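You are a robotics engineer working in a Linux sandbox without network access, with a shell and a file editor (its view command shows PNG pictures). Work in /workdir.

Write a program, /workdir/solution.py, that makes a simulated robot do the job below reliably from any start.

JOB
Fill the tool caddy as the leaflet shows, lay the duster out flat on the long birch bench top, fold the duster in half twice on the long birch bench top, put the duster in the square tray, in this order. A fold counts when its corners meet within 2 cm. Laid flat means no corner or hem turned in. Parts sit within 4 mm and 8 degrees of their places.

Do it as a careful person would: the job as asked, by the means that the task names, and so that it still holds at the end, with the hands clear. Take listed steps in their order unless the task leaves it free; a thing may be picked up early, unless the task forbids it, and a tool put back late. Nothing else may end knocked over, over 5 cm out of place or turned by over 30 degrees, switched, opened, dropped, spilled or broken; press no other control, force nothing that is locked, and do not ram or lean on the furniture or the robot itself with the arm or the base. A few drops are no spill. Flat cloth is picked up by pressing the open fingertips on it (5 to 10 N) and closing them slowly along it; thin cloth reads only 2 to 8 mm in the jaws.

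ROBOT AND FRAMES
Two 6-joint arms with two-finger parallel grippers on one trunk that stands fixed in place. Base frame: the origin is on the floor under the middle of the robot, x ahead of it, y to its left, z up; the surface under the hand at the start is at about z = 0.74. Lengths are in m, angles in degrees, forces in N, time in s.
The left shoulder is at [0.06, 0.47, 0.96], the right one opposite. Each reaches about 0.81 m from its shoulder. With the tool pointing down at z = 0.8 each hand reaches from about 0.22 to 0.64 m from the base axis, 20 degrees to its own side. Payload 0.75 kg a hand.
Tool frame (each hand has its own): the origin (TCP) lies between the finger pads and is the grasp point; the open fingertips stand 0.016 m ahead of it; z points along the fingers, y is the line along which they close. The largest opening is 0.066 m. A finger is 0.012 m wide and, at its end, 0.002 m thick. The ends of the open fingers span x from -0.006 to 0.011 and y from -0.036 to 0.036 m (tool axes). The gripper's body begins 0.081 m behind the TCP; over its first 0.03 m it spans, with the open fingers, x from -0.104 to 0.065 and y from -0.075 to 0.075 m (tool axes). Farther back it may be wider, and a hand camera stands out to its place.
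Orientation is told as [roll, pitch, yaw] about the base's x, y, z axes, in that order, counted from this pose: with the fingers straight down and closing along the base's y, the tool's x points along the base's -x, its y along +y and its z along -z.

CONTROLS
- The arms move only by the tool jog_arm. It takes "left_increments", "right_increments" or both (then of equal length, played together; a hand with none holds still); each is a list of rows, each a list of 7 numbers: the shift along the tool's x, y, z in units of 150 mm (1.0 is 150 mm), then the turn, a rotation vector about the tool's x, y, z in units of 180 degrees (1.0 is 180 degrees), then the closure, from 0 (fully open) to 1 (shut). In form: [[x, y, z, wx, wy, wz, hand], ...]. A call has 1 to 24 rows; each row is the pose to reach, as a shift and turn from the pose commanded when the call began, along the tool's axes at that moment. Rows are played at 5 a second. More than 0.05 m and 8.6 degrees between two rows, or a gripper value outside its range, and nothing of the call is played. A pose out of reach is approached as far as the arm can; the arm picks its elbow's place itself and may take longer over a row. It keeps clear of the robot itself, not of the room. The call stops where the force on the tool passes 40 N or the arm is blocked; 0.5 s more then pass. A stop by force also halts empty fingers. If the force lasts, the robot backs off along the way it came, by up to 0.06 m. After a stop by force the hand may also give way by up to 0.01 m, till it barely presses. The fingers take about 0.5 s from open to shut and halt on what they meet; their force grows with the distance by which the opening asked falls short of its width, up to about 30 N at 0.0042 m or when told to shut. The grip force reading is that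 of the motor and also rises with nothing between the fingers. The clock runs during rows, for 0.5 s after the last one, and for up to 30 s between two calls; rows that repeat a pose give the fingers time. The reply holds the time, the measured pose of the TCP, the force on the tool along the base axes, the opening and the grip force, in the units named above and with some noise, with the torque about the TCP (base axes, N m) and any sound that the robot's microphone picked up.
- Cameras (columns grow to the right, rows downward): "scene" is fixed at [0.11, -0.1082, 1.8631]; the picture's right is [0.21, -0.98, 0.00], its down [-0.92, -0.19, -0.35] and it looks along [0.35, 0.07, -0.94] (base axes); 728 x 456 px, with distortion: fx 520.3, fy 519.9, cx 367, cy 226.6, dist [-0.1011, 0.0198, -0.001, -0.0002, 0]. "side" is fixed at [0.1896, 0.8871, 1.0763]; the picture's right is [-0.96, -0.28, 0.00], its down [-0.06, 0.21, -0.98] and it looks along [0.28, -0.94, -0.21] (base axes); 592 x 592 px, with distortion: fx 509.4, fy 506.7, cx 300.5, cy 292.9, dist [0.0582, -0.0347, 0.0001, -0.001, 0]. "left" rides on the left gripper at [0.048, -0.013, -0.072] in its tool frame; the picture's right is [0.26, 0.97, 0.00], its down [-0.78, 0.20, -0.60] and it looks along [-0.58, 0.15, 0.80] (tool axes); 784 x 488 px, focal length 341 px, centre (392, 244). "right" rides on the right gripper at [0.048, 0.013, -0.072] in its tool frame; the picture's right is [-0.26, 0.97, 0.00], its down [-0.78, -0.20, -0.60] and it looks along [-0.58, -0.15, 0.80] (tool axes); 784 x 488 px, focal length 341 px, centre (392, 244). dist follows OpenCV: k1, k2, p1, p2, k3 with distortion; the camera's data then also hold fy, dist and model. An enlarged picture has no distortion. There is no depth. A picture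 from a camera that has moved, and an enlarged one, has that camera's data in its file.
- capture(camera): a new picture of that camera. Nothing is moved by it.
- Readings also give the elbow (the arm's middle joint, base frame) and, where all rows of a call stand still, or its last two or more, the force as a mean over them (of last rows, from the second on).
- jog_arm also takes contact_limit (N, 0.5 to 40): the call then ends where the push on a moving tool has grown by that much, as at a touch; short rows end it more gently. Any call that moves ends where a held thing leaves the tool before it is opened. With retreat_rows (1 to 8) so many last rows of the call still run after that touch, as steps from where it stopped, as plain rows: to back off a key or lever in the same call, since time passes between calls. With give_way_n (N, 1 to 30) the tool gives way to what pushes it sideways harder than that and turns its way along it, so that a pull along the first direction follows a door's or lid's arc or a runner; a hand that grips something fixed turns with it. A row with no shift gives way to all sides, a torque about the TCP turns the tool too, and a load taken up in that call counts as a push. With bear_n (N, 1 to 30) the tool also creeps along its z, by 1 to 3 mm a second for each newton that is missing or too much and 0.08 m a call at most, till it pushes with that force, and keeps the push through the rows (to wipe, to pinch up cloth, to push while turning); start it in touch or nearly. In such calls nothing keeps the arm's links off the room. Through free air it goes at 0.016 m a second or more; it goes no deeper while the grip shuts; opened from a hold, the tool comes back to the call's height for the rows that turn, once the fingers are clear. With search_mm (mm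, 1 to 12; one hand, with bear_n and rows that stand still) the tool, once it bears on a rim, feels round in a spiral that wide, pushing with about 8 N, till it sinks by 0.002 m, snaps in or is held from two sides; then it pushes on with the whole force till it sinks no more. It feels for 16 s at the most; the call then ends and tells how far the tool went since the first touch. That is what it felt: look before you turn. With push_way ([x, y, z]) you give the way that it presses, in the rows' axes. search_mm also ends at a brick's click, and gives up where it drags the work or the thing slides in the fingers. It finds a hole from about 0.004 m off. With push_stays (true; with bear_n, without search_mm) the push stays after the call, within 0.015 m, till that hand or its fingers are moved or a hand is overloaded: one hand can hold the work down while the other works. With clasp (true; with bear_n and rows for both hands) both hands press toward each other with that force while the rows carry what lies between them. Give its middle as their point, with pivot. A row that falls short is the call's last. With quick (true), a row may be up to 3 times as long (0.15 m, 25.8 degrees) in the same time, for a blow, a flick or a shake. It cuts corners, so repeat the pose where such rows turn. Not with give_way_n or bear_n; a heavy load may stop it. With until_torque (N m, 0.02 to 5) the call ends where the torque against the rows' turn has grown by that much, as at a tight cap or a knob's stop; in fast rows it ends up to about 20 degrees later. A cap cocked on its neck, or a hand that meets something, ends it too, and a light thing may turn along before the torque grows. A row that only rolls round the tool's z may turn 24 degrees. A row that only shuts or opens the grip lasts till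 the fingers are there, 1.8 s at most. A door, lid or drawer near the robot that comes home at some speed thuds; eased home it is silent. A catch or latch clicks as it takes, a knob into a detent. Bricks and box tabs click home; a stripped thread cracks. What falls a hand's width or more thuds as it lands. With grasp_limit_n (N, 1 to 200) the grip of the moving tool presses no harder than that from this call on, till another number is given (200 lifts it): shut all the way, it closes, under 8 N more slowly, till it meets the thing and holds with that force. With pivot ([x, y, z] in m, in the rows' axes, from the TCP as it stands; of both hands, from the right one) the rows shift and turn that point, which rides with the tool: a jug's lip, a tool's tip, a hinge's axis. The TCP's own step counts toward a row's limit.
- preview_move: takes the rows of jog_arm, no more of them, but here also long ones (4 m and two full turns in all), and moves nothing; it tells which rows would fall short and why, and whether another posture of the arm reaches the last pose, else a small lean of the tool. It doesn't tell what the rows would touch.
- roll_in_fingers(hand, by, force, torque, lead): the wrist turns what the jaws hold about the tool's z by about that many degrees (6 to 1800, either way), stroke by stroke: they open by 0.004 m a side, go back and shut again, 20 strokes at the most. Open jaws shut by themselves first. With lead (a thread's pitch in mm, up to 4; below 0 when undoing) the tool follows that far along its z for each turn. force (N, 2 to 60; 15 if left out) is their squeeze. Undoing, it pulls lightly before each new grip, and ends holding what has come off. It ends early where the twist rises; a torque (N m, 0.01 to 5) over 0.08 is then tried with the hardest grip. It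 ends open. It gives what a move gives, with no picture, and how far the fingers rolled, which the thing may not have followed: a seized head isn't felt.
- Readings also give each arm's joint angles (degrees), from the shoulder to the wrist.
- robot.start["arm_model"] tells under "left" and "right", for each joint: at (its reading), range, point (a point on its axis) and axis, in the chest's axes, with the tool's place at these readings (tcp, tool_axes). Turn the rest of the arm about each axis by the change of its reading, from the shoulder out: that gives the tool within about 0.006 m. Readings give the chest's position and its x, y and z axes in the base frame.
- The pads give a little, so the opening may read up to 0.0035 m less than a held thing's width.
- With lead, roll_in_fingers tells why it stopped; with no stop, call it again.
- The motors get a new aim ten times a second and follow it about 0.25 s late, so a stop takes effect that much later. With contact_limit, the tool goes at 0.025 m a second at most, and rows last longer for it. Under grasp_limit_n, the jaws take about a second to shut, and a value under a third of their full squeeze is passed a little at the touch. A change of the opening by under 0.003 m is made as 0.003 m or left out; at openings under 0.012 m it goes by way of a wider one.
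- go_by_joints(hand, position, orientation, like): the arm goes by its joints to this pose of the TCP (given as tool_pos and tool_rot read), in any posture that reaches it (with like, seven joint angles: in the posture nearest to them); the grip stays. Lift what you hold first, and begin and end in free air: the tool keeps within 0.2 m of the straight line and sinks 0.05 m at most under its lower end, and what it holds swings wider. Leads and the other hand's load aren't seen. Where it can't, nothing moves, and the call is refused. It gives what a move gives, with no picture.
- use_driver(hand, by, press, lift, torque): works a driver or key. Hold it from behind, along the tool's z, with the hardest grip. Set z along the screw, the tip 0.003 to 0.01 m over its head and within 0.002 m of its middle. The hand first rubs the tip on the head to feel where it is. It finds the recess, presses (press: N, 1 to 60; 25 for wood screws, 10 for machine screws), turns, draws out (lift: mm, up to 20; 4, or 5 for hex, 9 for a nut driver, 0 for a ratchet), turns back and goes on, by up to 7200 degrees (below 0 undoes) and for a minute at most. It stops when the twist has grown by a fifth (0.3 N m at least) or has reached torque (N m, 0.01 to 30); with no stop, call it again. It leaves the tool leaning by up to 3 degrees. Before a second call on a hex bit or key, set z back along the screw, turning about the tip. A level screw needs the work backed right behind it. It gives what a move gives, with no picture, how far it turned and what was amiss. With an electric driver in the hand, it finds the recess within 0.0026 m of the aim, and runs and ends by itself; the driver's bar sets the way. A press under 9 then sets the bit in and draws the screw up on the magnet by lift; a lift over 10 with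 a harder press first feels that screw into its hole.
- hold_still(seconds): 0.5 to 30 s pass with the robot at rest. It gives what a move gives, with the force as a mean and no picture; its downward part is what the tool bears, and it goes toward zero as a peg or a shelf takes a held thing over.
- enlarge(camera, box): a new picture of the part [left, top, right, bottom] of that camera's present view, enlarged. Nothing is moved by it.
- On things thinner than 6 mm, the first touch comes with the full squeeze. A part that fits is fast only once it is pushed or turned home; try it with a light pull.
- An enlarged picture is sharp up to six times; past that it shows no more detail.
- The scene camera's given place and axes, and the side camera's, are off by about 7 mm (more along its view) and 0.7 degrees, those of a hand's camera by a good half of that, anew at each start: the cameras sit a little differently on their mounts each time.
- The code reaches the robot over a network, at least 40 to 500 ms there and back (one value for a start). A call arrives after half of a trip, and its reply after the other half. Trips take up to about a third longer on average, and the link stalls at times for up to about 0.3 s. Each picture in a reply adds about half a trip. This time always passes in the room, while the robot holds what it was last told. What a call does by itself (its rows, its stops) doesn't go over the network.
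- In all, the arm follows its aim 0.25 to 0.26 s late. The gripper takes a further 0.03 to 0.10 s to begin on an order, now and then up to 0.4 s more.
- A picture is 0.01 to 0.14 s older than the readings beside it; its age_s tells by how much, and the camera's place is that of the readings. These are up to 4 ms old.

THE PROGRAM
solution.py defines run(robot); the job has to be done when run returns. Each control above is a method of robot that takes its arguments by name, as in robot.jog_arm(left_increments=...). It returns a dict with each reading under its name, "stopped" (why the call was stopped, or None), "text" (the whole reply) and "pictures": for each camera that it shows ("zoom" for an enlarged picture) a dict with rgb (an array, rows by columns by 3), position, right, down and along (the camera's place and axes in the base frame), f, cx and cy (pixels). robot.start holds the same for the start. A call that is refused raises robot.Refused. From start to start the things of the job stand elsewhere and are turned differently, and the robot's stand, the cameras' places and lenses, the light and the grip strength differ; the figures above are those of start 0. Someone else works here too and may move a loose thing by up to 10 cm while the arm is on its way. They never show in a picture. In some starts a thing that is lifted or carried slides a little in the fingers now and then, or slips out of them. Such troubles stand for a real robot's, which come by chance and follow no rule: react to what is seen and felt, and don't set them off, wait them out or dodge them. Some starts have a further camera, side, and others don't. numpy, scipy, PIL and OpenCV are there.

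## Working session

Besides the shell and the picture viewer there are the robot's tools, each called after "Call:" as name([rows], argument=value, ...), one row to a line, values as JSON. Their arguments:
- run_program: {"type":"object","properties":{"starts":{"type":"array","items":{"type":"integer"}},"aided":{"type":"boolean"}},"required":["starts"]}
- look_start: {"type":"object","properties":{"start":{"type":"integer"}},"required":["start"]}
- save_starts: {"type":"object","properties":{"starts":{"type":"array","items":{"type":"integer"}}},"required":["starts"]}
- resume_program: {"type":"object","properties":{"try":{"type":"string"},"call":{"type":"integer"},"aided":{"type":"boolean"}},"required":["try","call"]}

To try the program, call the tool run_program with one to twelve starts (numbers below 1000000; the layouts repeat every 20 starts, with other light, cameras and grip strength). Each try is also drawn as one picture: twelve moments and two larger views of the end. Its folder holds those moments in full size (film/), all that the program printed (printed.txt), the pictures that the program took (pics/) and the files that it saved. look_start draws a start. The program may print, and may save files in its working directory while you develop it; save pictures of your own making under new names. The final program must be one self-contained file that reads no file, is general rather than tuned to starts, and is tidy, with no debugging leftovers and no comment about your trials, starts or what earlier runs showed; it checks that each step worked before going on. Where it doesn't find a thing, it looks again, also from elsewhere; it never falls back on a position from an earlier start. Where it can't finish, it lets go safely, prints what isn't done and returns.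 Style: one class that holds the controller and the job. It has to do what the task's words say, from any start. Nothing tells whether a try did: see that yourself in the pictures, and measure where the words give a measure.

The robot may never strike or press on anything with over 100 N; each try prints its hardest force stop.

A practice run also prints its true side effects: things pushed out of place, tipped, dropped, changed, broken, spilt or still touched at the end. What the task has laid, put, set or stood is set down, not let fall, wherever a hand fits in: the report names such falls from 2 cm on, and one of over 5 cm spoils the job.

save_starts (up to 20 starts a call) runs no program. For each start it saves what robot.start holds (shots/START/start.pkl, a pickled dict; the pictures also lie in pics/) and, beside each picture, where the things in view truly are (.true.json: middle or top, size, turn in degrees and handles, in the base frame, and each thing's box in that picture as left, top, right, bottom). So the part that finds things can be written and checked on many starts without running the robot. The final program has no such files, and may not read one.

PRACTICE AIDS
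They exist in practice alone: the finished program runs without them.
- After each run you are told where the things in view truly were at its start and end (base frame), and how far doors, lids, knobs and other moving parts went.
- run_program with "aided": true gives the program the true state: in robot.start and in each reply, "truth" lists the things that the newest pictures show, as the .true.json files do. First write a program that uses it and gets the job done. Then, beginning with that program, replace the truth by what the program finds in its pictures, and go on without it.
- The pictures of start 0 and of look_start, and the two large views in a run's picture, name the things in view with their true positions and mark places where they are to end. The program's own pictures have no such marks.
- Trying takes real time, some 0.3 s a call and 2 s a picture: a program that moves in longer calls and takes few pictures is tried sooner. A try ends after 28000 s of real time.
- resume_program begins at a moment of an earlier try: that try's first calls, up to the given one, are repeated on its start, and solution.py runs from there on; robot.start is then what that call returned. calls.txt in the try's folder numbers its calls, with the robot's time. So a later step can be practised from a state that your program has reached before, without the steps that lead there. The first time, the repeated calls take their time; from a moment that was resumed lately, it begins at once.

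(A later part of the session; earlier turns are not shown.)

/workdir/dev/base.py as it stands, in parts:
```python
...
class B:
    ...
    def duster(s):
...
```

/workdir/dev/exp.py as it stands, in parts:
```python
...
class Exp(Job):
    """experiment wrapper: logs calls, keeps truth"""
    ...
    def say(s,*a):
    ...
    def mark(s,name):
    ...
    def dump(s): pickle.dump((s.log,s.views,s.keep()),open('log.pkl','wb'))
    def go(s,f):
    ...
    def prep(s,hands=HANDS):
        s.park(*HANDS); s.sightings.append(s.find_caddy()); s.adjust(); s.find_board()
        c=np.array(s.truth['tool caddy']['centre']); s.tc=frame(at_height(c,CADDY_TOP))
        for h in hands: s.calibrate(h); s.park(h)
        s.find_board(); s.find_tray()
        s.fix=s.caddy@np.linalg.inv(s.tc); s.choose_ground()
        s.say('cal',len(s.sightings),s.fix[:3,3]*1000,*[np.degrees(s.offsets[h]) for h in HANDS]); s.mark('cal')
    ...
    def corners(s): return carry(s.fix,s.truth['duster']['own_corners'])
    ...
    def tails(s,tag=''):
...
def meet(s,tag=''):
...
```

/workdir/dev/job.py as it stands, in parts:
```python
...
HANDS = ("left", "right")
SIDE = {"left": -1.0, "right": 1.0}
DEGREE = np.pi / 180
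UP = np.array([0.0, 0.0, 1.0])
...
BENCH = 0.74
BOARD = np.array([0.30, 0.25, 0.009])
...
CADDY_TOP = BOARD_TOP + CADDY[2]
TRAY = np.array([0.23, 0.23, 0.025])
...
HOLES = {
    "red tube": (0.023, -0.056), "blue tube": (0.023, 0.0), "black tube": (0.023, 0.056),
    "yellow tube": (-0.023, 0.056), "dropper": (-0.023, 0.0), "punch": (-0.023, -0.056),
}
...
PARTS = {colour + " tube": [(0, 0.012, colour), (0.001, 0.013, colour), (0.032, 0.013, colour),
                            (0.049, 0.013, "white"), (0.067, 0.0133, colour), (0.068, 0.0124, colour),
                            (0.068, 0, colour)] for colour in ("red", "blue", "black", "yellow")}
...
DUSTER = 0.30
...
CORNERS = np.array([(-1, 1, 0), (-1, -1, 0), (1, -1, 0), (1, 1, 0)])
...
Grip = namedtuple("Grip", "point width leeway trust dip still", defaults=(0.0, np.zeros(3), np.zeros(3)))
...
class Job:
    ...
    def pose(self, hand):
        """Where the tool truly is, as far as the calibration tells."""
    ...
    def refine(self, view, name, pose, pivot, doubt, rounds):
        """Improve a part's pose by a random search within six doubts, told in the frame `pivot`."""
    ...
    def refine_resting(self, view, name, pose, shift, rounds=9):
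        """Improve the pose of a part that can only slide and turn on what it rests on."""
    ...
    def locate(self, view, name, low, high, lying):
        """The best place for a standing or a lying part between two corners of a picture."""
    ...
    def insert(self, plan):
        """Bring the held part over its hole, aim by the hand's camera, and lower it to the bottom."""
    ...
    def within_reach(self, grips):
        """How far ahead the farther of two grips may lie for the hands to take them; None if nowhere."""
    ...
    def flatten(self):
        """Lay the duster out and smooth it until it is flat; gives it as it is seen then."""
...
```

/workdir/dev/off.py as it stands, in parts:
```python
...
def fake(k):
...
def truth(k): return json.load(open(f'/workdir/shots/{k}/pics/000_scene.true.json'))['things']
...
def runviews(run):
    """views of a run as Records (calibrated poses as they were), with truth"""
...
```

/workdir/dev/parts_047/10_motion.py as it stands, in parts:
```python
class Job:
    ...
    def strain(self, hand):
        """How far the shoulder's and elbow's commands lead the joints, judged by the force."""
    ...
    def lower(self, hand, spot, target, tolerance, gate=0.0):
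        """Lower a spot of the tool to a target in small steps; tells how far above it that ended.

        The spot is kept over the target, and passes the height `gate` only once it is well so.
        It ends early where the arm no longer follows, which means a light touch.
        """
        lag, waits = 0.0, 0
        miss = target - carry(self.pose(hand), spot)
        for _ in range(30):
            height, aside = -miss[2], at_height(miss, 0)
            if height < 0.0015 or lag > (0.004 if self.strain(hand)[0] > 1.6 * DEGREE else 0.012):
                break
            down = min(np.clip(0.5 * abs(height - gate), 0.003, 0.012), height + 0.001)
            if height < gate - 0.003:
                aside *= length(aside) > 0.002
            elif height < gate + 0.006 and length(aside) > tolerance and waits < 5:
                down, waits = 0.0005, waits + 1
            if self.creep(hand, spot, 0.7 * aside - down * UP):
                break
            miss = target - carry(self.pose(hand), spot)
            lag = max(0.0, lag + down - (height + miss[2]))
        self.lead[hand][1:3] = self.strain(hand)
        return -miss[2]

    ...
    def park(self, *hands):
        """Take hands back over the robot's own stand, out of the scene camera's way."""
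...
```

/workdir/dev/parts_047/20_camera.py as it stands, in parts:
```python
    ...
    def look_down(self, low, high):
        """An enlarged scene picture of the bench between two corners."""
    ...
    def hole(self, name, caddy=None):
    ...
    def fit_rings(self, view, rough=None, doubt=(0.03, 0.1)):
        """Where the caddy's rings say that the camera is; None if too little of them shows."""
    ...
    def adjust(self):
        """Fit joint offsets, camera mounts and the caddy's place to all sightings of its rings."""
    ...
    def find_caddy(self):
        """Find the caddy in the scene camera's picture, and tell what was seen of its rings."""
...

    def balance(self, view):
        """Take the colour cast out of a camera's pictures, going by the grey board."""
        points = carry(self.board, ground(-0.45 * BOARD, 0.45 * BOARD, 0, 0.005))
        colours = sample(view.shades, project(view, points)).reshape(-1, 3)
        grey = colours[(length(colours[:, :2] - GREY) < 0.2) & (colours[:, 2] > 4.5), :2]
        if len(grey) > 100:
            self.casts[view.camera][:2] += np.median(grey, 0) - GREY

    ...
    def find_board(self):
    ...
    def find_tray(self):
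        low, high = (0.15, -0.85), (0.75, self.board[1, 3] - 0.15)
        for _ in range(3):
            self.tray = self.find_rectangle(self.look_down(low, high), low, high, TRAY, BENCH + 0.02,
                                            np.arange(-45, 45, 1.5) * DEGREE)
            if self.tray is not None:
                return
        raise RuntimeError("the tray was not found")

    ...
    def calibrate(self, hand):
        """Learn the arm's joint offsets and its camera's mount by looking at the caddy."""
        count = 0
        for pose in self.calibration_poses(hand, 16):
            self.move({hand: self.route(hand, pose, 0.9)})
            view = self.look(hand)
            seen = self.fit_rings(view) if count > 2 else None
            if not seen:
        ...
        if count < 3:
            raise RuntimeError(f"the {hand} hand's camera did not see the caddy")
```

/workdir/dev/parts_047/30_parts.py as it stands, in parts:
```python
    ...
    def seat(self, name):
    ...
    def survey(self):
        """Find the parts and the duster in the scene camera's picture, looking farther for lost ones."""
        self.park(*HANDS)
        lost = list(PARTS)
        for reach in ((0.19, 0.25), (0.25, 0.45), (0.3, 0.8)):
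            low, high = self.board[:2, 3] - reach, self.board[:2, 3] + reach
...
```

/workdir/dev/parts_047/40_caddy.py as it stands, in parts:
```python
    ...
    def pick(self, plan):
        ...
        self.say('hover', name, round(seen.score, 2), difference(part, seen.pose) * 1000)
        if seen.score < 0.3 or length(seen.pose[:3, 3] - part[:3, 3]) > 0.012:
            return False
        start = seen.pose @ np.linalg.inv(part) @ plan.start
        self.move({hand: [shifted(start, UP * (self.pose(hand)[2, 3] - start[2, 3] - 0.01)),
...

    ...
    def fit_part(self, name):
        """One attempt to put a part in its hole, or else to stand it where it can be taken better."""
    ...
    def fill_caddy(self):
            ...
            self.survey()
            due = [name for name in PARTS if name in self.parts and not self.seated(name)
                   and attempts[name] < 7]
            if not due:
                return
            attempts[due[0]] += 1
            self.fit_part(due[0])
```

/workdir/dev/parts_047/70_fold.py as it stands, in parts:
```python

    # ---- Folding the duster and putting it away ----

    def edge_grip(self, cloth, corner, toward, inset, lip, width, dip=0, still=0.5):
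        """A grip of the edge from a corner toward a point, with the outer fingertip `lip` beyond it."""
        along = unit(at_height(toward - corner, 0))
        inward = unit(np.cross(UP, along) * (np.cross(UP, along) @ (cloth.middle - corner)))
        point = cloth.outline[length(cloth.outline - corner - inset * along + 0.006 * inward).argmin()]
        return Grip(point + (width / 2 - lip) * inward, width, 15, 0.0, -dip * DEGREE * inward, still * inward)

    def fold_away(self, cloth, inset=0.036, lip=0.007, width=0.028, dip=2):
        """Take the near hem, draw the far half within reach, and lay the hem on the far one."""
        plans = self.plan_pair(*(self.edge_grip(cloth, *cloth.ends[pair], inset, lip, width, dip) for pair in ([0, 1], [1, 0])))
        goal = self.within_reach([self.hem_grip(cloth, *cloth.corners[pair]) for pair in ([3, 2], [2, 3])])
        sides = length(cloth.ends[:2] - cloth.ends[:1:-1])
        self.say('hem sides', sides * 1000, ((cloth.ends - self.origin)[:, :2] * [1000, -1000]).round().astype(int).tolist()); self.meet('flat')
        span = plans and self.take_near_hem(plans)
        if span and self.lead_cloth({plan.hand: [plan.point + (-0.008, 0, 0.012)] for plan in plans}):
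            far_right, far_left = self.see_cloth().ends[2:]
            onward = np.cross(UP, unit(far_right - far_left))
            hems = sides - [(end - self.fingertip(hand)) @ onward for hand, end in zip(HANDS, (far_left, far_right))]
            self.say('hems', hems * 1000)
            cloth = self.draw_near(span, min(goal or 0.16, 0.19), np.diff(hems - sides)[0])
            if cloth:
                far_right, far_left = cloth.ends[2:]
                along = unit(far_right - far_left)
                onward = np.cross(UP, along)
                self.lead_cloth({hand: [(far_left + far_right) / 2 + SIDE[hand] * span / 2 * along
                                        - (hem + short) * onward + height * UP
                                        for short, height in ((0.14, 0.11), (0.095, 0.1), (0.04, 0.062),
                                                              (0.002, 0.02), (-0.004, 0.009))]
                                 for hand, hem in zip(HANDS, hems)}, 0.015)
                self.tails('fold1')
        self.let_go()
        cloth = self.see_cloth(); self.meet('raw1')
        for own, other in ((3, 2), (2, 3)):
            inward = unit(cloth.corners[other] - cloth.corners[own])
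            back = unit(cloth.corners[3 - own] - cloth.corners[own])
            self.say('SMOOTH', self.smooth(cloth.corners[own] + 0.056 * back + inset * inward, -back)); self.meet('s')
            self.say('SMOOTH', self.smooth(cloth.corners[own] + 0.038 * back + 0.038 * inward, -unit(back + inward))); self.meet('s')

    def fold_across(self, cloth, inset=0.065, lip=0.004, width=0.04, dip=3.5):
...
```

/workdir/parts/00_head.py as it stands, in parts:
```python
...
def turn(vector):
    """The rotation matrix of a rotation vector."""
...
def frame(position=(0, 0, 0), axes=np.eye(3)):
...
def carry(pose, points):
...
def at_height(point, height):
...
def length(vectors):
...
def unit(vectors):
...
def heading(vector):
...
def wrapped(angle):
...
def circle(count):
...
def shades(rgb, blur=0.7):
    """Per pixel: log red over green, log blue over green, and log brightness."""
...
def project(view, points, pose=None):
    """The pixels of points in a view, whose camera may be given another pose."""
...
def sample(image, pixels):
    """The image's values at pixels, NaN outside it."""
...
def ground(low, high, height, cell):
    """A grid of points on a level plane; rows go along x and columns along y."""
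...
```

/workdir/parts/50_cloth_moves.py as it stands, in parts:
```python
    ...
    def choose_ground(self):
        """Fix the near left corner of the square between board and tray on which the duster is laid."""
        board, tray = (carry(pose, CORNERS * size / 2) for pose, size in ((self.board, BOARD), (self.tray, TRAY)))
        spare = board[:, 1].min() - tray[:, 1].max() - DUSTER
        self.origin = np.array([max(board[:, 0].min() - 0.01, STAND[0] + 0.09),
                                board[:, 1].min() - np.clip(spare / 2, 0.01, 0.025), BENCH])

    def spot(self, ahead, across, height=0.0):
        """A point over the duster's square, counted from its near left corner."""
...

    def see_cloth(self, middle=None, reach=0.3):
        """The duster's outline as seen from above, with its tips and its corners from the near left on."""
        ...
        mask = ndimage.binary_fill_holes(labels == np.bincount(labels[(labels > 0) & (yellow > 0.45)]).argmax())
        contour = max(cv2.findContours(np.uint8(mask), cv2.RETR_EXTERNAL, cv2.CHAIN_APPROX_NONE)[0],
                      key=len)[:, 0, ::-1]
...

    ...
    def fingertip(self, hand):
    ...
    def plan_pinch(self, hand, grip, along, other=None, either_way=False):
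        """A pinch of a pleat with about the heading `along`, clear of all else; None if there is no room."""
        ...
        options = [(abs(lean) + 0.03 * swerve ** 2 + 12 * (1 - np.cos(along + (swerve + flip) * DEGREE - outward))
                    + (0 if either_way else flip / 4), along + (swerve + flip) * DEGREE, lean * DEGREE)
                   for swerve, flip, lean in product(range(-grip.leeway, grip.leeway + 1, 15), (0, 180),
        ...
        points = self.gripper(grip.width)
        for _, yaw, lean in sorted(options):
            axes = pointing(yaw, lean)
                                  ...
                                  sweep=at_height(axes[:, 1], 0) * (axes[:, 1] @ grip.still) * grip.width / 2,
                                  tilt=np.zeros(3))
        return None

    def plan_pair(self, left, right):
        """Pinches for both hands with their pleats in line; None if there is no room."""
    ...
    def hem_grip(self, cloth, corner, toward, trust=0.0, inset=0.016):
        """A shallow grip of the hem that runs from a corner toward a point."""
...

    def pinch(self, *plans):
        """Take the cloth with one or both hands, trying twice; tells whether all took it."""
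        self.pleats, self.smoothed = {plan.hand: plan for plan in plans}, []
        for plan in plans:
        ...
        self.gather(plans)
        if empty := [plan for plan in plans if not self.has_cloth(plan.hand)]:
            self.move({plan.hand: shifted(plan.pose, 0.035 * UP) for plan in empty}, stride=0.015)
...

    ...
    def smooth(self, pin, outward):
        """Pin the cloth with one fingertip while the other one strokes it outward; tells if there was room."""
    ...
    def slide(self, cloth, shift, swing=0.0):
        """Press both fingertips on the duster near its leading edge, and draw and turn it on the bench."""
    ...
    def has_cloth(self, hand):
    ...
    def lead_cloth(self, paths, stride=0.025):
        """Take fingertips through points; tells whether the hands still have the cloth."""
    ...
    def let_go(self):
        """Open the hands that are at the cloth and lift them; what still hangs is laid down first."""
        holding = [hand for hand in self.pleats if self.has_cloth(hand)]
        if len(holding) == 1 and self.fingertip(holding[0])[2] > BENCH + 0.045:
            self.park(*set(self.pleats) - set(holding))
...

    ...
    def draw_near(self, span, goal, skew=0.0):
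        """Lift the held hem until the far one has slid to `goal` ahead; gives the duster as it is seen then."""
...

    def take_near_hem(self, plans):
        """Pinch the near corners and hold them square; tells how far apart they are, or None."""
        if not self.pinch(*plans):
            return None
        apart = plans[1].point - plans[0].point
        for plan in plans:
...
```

```bash
cd /workdir && grep -E "hover|plan|stand|stood" runs/018_start46/out.txt | sed -n 3,12p | cut -c1-170; ls runs/018_start46/pics | grep right | grep png | tail -8; cat dev/off.py
```

```text
[64 135s 122r] plan blue tube False ('right', np.float64(4.8))
[68 144s 131r] hover blue tube 0.17 [-0.  -2.7 -4.1  9.7 -0.   0. ]
[72 153s 137r] plan blue tube False ('right', np.float64(4.8))
[75 160s 145r] hover blue tube 0.23 [-0.1 -2.5 -4.1 13.   0.   0. ]
[79 170s 152r] plan blue tube False ('right', np.float64(4.8))
[83 178s 160r] hover blue tube 0.31 [-0.2 -2.3 -4.  12.8  0.   0. ]
[94 203s 192r] stand foot [ 1.7  2.6 27.9] est-true [231.5  59.4   6.9] tilt 0.5 1 yaw 3.0 F [1.2, 0.9, 2.6]
[98 210s 196r] stood foot [-1.1  0.2 -3. ] est-true [232.   59.3   7. ] tilt 0.2 1 yaw 3.0 F [-1.8, -4.5, 3.2]
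[103 222s 205r] plan blue tube True ('left', np.float64(0.1))
[107 230s 210r] hover blue tube 0.5 [-1.1 -0.6 -0.1  0.  -0.   0. ]
035_right.png
037_right.png
040_right.png
042_right.png
045_right.png
088_right.png
096_right.png
106_right.png
# offline helpers
import sys; sys.path.insert(0,'/workdir/dev')
import json,glob,pickle,time,warnings
from job import *
from u import loadpic,save
np.set_printoptions(precision=1,suppress=True,linewidth=200)
def fake(k):
    st=pickle.load(open(f'/workdir/shots/{k}/start.pkl','rb'))
    return Job(Record(start=st,Refused=ValueError))
def truth(k): return json.load(open(f'/workdir/shots/{k}/pics/000_scene.true.json'))['things']
def thing(ts,name): return [t for t in ts if t['name']==name][0]
def runviews(run):
    """views of a run as Records (calibrated poses as they were), with truth"""
    log,views,keep=pickle.load(open(f'/workdir/runs/{run}/log.pkl','rb')); out=[]
    fs=[f for f in sorted(glob.glob(f'/workdir/runs/{run}/pics/*.png'),key=lambda f:int(f.split('/')[-1].split('_')[0])) if '/000_' not in f]
    vs=views[1:]; fs=fs[len(fs)-len(vs):]
    for e,f in zip(vs,fs):
        if e is None: continue
        n,d,tr,w=e
        v=Record(**d); v.rgb=cv2.imread(f)[:,:,::-1].copy(); v.shades=shades(v.rgb); v.n=n; v.blurred={}; v.truth=tr; v.width=w; v.file=f; out.append(v)
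    return out,keep,log
```

```bash
cd /workdir && cat > /tmp/ly.py <<'E'
import sys; sys.path.insert(0,'/workdir/dev')
from off import *
from exp import parts_of
vs,keep,log=runviews('018_start46'); s=fake(6); vars(s).update(keep)
ims=[]
for v in vs:
    if v.n in(68,83):
        v.shades=v.shades-s.casts[v.camera]
        T=[t for t in v.truth if t['name']=='parts tube' and t['tilt']>45][0]; print(v.n,v.camera,T)
        sc=[x for x in vs if x.n<v.n and x.camera=='scene'][-1]; sc.shades=shades(sc.rgb)-s.casts['scene']
        c=carry(s.fix,T['centre']); s.parts={}
        p=s.locate(sc,'blue tube',c[:2]-.06,c[:2]+.06,True); print('scene',p.score,(carry(p.pose,.034*UP)-c)*1000,p.pose[:3,2]*100)
        r=s.refine_resting(v,'blue tube',p.pose,.004,14); print('hand',r.score,(carry(r.pose,.034*UP)-c)*1000)
        q=s.refine(v,'blue tube',p.pose,frame(carry(p.pose,.03*UP)),np.array([.004,.004,.003,0,0,.09]),20); print('free z',q.score,(carry(q.pose,.034*UP)-c)*1000)
        im=v.rgb.copy(); sh=s.shapes['blue tube']
        for P,col in((r.pose,(255,0,0)),(q.pose,(0,255,0))):
            for u in project(v,carry(P,sh.ends[:,0]))[::1]: cv2.circle(im,tuple(u.astype(int).tolist()),0,col,-1)
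        ims.append(im[:,:,::-1])
cv2.imwrite('v/a.png',np.hstack(ims))
E
python /tmp/ly.py
```

```text
68 right {'name': 'parts tube', 'centre': [0.426, -0.036, 0.753], 'size': [0.027, 0.027, 0.068], 'yaw': 178.0, 'tilt': 90, 'foot_top_z': [0.735, 0.771]}
scene 0.7672683588799292 [-0.1 -1.3  0. ] [  -1.8 -100.     0. ]
hand 0.16926401920672796 [3.  2.8 0. ]
free z 0.1752136883374164 [ 3.5  6.3 -1.4]
83 right {'name': 'parts tube', 'centre': [0.426, -0.036, 0.753], 'size': [0.027, 0.027, 0.068], 'yaw': 178.0, 'tilt': 90, 'foot_top_z': [0.735, 0.771]}
scene 0.7755756532278683 [-0.3 -1.4  0.2] [  -0.9 -100.     0. ]
hand 0.31428093219684106 [ 2.7  2.7 -0.1]
free z 0.3198464989830298 [ 2.9  5.  -1.4]
```

View /workdir/v/a.png

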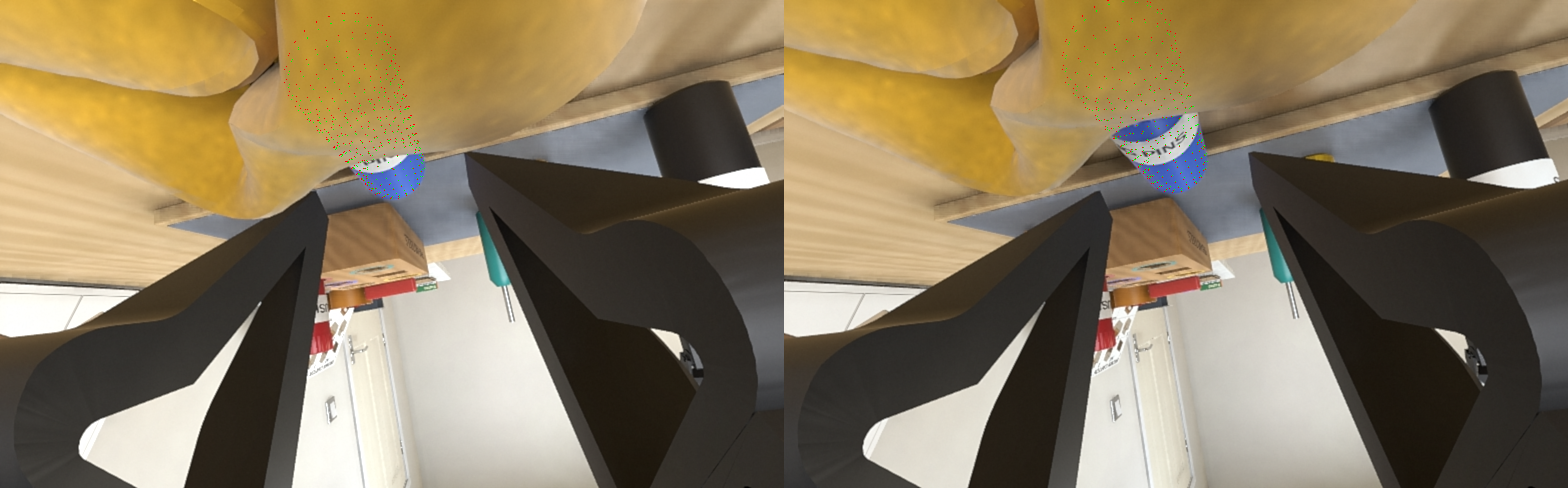

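```bash
cd /workdir && python - <<'E'
def sub(p,*pairs):
    s=open(p).read()
    for a,b in pairs:
        assert s.count(a)==1,(p,a,s.count(a))
        s=s.replace(a,b)
    open(p,'w').write(s)
sub('parts/10_motion.py',
("            lag = max(0.0, lag + down - (height + miss[2]))\n",
 "            lag = max(0.0, lag + down - (height + miss[2])) * (self.strain(hand)[0] > 0.4 * DEGREE)\n"),
("        for _ in range(30):\n            height, aside","        for _ in range(36):\n            height, aside"))
sub('parts/20_camera.py',
('''    def balance(self, view):''','''    def follow_caddy(self):
        """Look whether the caddy still stands where it did, and find it anew if not; tells if it had moved."""
        before, seated = self.caddy, list(filter(self.seated, PARTS))
        seen = self.fit_rings(self.look_down(before[:2, 3] - 0.12, before[:2, 3] + 0.12), doubt=(0.02, 0.02))
        if not seen or (seen.rings > 8).sum() < 3:
            seen = self.find_caddy()
        caddy, eye = seen.view.pose @ np.linalg.inv(seen.pose), seen.view.pose[:3, 3]
        sight = caddy[:3, 3] - eye
        caddy = frame(eye + sight * (CADDY_TOP - eye[2]) / sight[2], turn(heading(caddy[:, 0]) * UP))
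        moved = max(length(self.hole(name, caddy) - self.hole(name, before)) for name in HOLES)
        self.say('caddy', round(moved * 1000, 1), seen.rings)
        self.caddy = caddy if moved > 0.003 else before
        if moved > 0.003:
            self.parts.update({name: self.seat(name) for name in seated})
            self.find_board()
        return moved > 0.003

    def balance(self, view):'''),
('''            raise RuntimeError(f"the {hand} hand's camera did not see the caddy")
''','''            raise RuntimeError(f"the {hand} hand's camera did not see the caddy")

    def prepare(self):
        """Calibrate arms and cameras on the caddy, once more if it was moved meanwhile."""
        for left in (2, 1, 0):
            self.park(*HANDS)
            self.sightings = [self.find_caddy()]
            self.adjust()
            self.find_board()
            try:
                for hand in HANDS:
                    self.calibrate(hand)
                    self.park(hand)
            except RuntimeError:
                if not left:
                    raise
                continue
            if not self.follow_caddy():
                break
        self.find_board()
        self.find_tray()
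'''),
("        low, high = (0.15, -0.85), (0.75, self.board[1, 3] - 0.15)\n","        low, high = (0.15, -0.85), (0.75, self.board[1, 3] - 0.15)\n        self.park(*HANDS)\n"))
sub('parts/30_parts.py',
("        self.park(*HANDS)\n        lost","        self.park(*HANDS)\n        self.follow_caddy()\n        lost"))
sub('parts/40_caddy.py',
('''        if seen.score < 0.3 or length(seen.pose[:3, 3] - part[:3, 3]) > 0.012:
            return False
''','''        if part[2, 2] < 0.7 and seen.score < 0.45:
            seen.pose = part  # The duster may hide a lying part from the hand's camera.
        elif seen.score < 0.28 or length(seen.pose[:3, 3] - part[:3, 3]) > 0.012:
            return False
'''),
('''            due = [name for name in PARTS if name in self.parts and not self.seated(name)
                   and attempts[name] < 7]
            if not due:
                return
            attempts[due[0]] += 1
            self.fit_part(due[0])
''','''            name = next((name for name in PARTS if not self.seated(name)), None)
            if name is None:
                return
            attempts[name] += 1
            if attempts[name] > 8:
                raise RuntimeError(f"the {name} " + ("did not go in" if name in self.parts else "was not found"))
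            if name in self.parts:
                self.fit_part(name)
'''))
s=open('parts/50_cloth_moves.py').read()
a=s.index("    def see_cloth("); b=s.index("        contour = max(")
s=s[:a]+'''    def find_cloth(self, middle, reach, cell):
        """A view of the whole duster, a grid on the bench, its shades, and which of it is duster."""
        for _ in range(5):
            low, high = middle[:2] - reach, middle[:2] + reach
            view = self.look_down(low, high)
            grid = ground(low, high, BENCH + 0.003, cell)
            colours = np.nan_to_num(sample(view.shades, project(view, grid)))
            blue = colours[..., 1]
            yellow = np.median(blue[(blue < -0.1) & (blue > -0.5)]) - blue
            labels, _ = ndimage.label(ndimage.binary_opening(yellow > 0.17, iterations=2))
            sizes = np.bincount(labels[(labels > 0) & (yellow > 0.45)], minlength=1)
            mask = ndimage.binary_fill_holes(labels == sizes.argmax())
            if sizes.max() * cell ** 2 < 0.002:
                middle, reach = self.spot(0.25, 0.15), (0.4, 0.7)
            elif mask.sum() > mask[3:-3, 3:-3].sum() or np.max(reach) > 0.5:
                middle, reach = grid[mask].mean(0), 0.33
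            else:
                return view, grid, colours, mask
        raise RuntimeError("the duster was not found")

    def see_cloth(self, middle=None, reach=0.3):
        """The duster's outline as seen from above, with its tips and its corners from the near left on."""
        self.park(*set(HANDS) - set(self.pleats))
        cell = 0.001
        view, grid, colours, mask = self.find_cloth(self.spot(0.19, 0.19) if middle is None else middle, reach, cell)
'''+s[b:]
open('parts/50_cloth_moves.py','w').write(s)
sub('parts/50_cloth_moves.py',
("        board, tray = (carry(pose, CORNERS * size / 2) for pose, size in ((self.board, BOARD), (self.tray, TRAY)))\n        spare = board[:, 1].min() - tray[:, 1].max() - DUSTER\n",
 "        board = carry(self.board, CORNERS * BOARD / 2)\n        spare = board[:, 1].min() - carry(self.tray, CORNERS * TRAY / 2)[:, 1].max() - DUSTER\n"),
("along + (swerve + flip) * DEGREE, lean * DEGREE)","along + (swerve + flip) * DEGREE, lean * DEGREE, swerve * DEGREE)"),
("for _, yaw, lean in sorted(options):","for _, yaw, lean, swerve in sorted(options):"),
("tilt=np.zeros(3))","swerve=swerve, tilt=np.zeros(3))"),
('''    def pinch(self, *plans):
        """Take the cloth with one or both hands, trying twice; tells whether all took it."""
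''','''    def pinch(self, *plans, again=True):
        """Take the cloth with one or both hands, if need be `again`; tells whether all took it."""
        self.park(*set(HANDS) - {plan.hand for plan in plans})
'''),
("        if empty := [plan for plan in plans if not self.has_cloth(plan.hand)]:","        if empty := [plan for plan in plans if again and not self.has_cloth(plan.hand)]:"),
("    def take_near_hem(self, plans):","    def take_near_hem(self, plans, again=True):"),
("        if not self.pinch(*plans):\n            return None\n        apart","        if not self.pinch(*plans, again=again):\n            return None\n        apart"))
open('parts/70_fold.py','w').write('''
    # ---- Folding the duster and putting it away ----

    def edge_grip(self, cloth, corner, toward, inset, lip, width, dip, still=0.5):
        """A grip of the edge from a corner toward a point, with the outer fingertip `lip` beyond it."""
        along = unit(at_height(toward - corner, 0))
        inward = unit(np.cross(UP, along) * (np.cross(UP, along) @ (cloth.middle - corner)))
        point = cloth.outline[length(cloth.outline - corner - inset * along + 0.006 * inward).argmin()]
        width += 0.003 * min(self.misses, 2)
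        return Grip(point + (width / 2 - lip) * inward, width, 0, 0.0, -dip * DEGREE * inward, still * inward)

    def room(self, cloth):
        """How far the duster stays from the board on its left and from the tray on its right."""
        return [((np.abs(carry(np.linalg.inv(pose), cloth.outline)[:, :2]) - size[:2] / 2).max(1)).min()
                for pose, size in ((self.board, BOARD), (self.tray, TRAY))]

    def arrange(self, cloth, need):
        """Slide the duster square and clear of the board, with the room it needs before the tray."""
        for _ in range(3):
            left, right = self.room(cloth)
            shift = (left - max(0.004, min((left + right) / 2, left + right - need - 0.005))) * np.array([0, 1, 0])
            shift[0] = max(0.0, self.origin[0] - cloth.corners[:2, 0].min())
            self.say('room', round(left * 1000), round(right * 1000), shift * 1000, round(cloth.yaw / DEGREE))
            if min(left, right - need) > 0 and shift[0] < 0.025 and abs(cloth.yaw) < 8 * DEGREE or length(shift) < 0.005:
                break
            self.slide(cloth, shift + 0.005 * unit(shift), -cloth.yaw)
            cloth = self.see_cloth()
        return cloth

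    def fold_away(self, cloth, inset=0.036):
        """Take the near hem, draw the far half within reach, and lay the hem on the far one."""
        cloth = self.arrange(cloth, 0.003)
        grips = [self.edge_grip(cloth, *cloth.ends[pair], inset, 0.007, 0.028, 2) for pair in ([0, 1], [1, 0])]
        plans = next(filter(None, (self.plan_pair(*(grip._replace(leeway=leeway) for grip, leeway in zip(grips, pair)))
                                   for pair in ((0, 0), (15, 0), (0, 15), (15, 15), (30, 30)))), None)
        goal = self.within_reach([self.hem_grip(cloth, *cloth.corners[pair]) for pair in ([3, 2], [2, 3])])
        sides = length(cloth.ends[:2] - cloth.ends[:1:-1])
        self.say('hem sides', sides * 1000, ((cloth.ends - self.origin)[:, :2] * [1000, -1000]).round().astype(int).tolist()); self.meet('flat')
        span = plans and self.take_near_hem(plans, again=False)
        laid = span and self.lead_cloth({plan.hand: [plan.point + (-0.008, 0, 0.012)] for plan in plans})
        if laid:
            far_right, far_left = self.see_cloth().ends[2:]
            onward = np.cross(UP, unit(far_right - far_left))
            hems = sides - [(end - self.fingertip(hand)) @ onward for hand, end in zip(HANDS, (far_left, far_right))]
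            self.say('hems', hems * 1000)
            laid = cloth = self.draw_near(span, min(goal or 0.16, 0.19), np.diff(hems - sides)[0])
        if laid:
            far_right, far_left = cloth.ends[2:]
            along = unit(far_right - far_left)
            onward = np.cross(UP, along)
            for plan in plans:
                plan.yaw += heading(onward) - 2 * plan.swerve
            laid = self.lead_cloth({hand: [(far_left + far_right) / 2 + SIDE[hand] * span / 2 * along
                                           - (hem + short) * onward + height * UP
                                           for short, height in ((0.14, 0.11), (0.095, 0.1), (0.04, 0.062),
                                                                 (0.002, 0.02), (-0.004, 0.009))]
                                    for hand, hem in zip(HANDS, hems)}, 0.015)
            self.tails('fold1')
        self.let_go()
        if laid:
            cloth = self.see_cloth(); self.meet('raw1'); self.detail(cloth, 'raw1')
            for own, other in ((3, 2), (2, 3)):
                inward = unit(cloth.corners[other] - cloth.corners[own])
                back = unit(cloth.corners[3 - own] - cloth.corners[own])
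                self.smooth(cloth.corners[own] + 0.056 * back + inset * inward, -back); self.meet('s')
                self.smooth(cloth.corners[own] + 0.038 * back + 0.038 * inward, -unit(back + inward)); self.meet('s')

    def fold_across(self, cloth, inset=0.065):
        """Take the middle of the strip's right end and lay it on the left end."""
        cloth = self.arrange(cloth, 0.018)
        far_right, far_left = cloth.corners[2:]
        onward = unit(far_left - far_right)
        inward = np.cross(UP, onward)
        grip = self.edge_grip(cloth, far_right, cloth.corners[1], inset, 0.004, 0.04, 3.5)
        plan = self.plan_pinch("right", grip, heading(onward) + np.pi / 2, either_way=True)
        laid = (plan and self.pinch(plan, again=False)
                and self.lead_cloth({"right": [plan.point - 0.008 * onward + 0.012 * UP]}))
        if laid:
            self.meet('pinched')
            cloth = self.see_cloth()
            hem = length(far_left - far_right) - (cloth.corners[3] - self.fingertip("right")) @ onward
            self.say('hem', round(hem * 1000))
            end = cloth.corners[3] + inset * inward - (hem - 0.004) * onward
            self.lead_cloth({"right": [end - short * onward + height * UP for short, height in (
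                (0.19, 0.04), (0.15, 0.085), (0.11, 0.095))]}, 0.015)
            for short, height, tilt in ((0.07, 0.08, 20), (0.025, 0.05, 30), (0.0, 0.014, 30)):
                plan.tilt = tilt * DEGREE * np.cross(UP, onward)
                laid = self.lead_cloth({"right": [end - short * onward + height * UP]}, 0.015)
        self.let_go()
        if laid:
            cloth = self.see_cloth(); self.meet('raw2'); self.detail(cloth, 'raw2')
            self.smooth(cloth.corners[[0, 3]].mean(0) - 0.06 * onward, onward); self.meet('s')
            self.smooth(cloth.corners[3] - 0.04 * onward + 0.04 * inward, unit(onward - inward))

    def put_away(self, cloth, lip=0.009, width=0.03, dip=7):
        """Take the folded duster by its last fold and draw it into the tray."""
        self.find_tray()
        onward = unit(cloth.corners[1:3].mean(0) - cloth.corners[[0, 3]].mean(0))
        grip = self.edge_grip(cloth, *cloth.corners[1:3], cloth.sides[1] / 2, lip, width, dip, 1)
        plan = self.plan_pinch("right", grip, heading(onward) + np.pi / 2, either_way=True)
        if plan and self.pinch(plan, again=False):
            self.meet('held')
            way = -self.tray[:3, 1]
            self.lead_cloth({"right": [self.fingertip("right") + 0.01 * onward + 0.055 * UP]}, 0.02)
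            self.meet('lifted')
            plan.yaw += wrapped(heading(way) - heading(onward))
            self.lead_cloth({"right": [at_height(self.tray[:3, 3] + ahead * way, BENCH + height) for ahead, height in (
                (-0.15, 0.07), (-0.07, 0.07), (0.01, 0.055), (0.068, 0.016))]}, 0.02)
        self.let_go()
''')
sub('parts/50_cloth_moves.py',
('''        holding = [hand for hand in self.pleats if self.has_cloth(hand)]
        if len(holding) == 1''','''        if not self.pleats:
            return
        holding = [hand for hand in self.pleats if self.has_cloth(hand)]
        if len(holding) == 1'''))
sub('dev/exp.py',
('''        s.park(*HANDS); s.sightings.append(s.find_caddy()); s.adjust(); s.find_board()
        c=np.array(s.truth['tool caddy']['centre']); s.tc=frame(at_height(c,CADDY_TOP))
        for h in hands: s.calibrate(h); s.park(h)
        s.find_board(); s.find_tray()
''','''        s.prepare()
        c=np.array(s.truth['tool caddy']['centre']); s.tc=frame(at_height(c,CADDY_TOP))
'''))
open('dev/exp.py','a').write('''
def detail(s,c,tag):
    half=np.ptp(c.outline,axis=0)[:2]/2+.02; v=s.look_down(c.middle[:2]-half,c.middle[:2]+half)
    pickle.dump((tag,{k:x for k,x in vars(v).items() if k not in('shades','blurred')},{k:x for k,x in vars(c).items() if k not in('view','inside','light')},s.corners()),open(f'd{s.n:03d}_{tag}.pkl','wb'))
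Exp.detail=detail
''')
E
python build.py
cat > solution.py <<'E'
import sys; sys.path.insert(0,'/workdir/dev')
from exp import *
def main(s):
    s.prep(); s.fill_caddy(); s.mark('caddy'); s.find_tray(); s.choose_ground()
    for _ in range(2):
        c=s.flatten(); s.mark('flat')
        s.say('FOLDA'); s.fold_away(c); c=s.see_cloth()
        if c.share<.6: break
    s.mark('f1'); s.meet('f1'); s.detail(c,'f1')
    for _ in range(2):
        s.say('FOLDB'); s.fold_across(c); c=s.see_cloth()
        if c.share<.4: break
    s.mark('f2'); s.meet('f2'); s.detail(c,'f2')
    for _ in range(2):
        s.say('PUT'); s.put_away(c); c=s.see_cloth()
        if c.middle[1]<s.tray[1,3]+.1: break
    s.mark('end'); s.meet('end'); s.detail(c,'end'); s.survey()
def run(robot): Exp(robot).go(main)
E
```

```text
1670 lines
```

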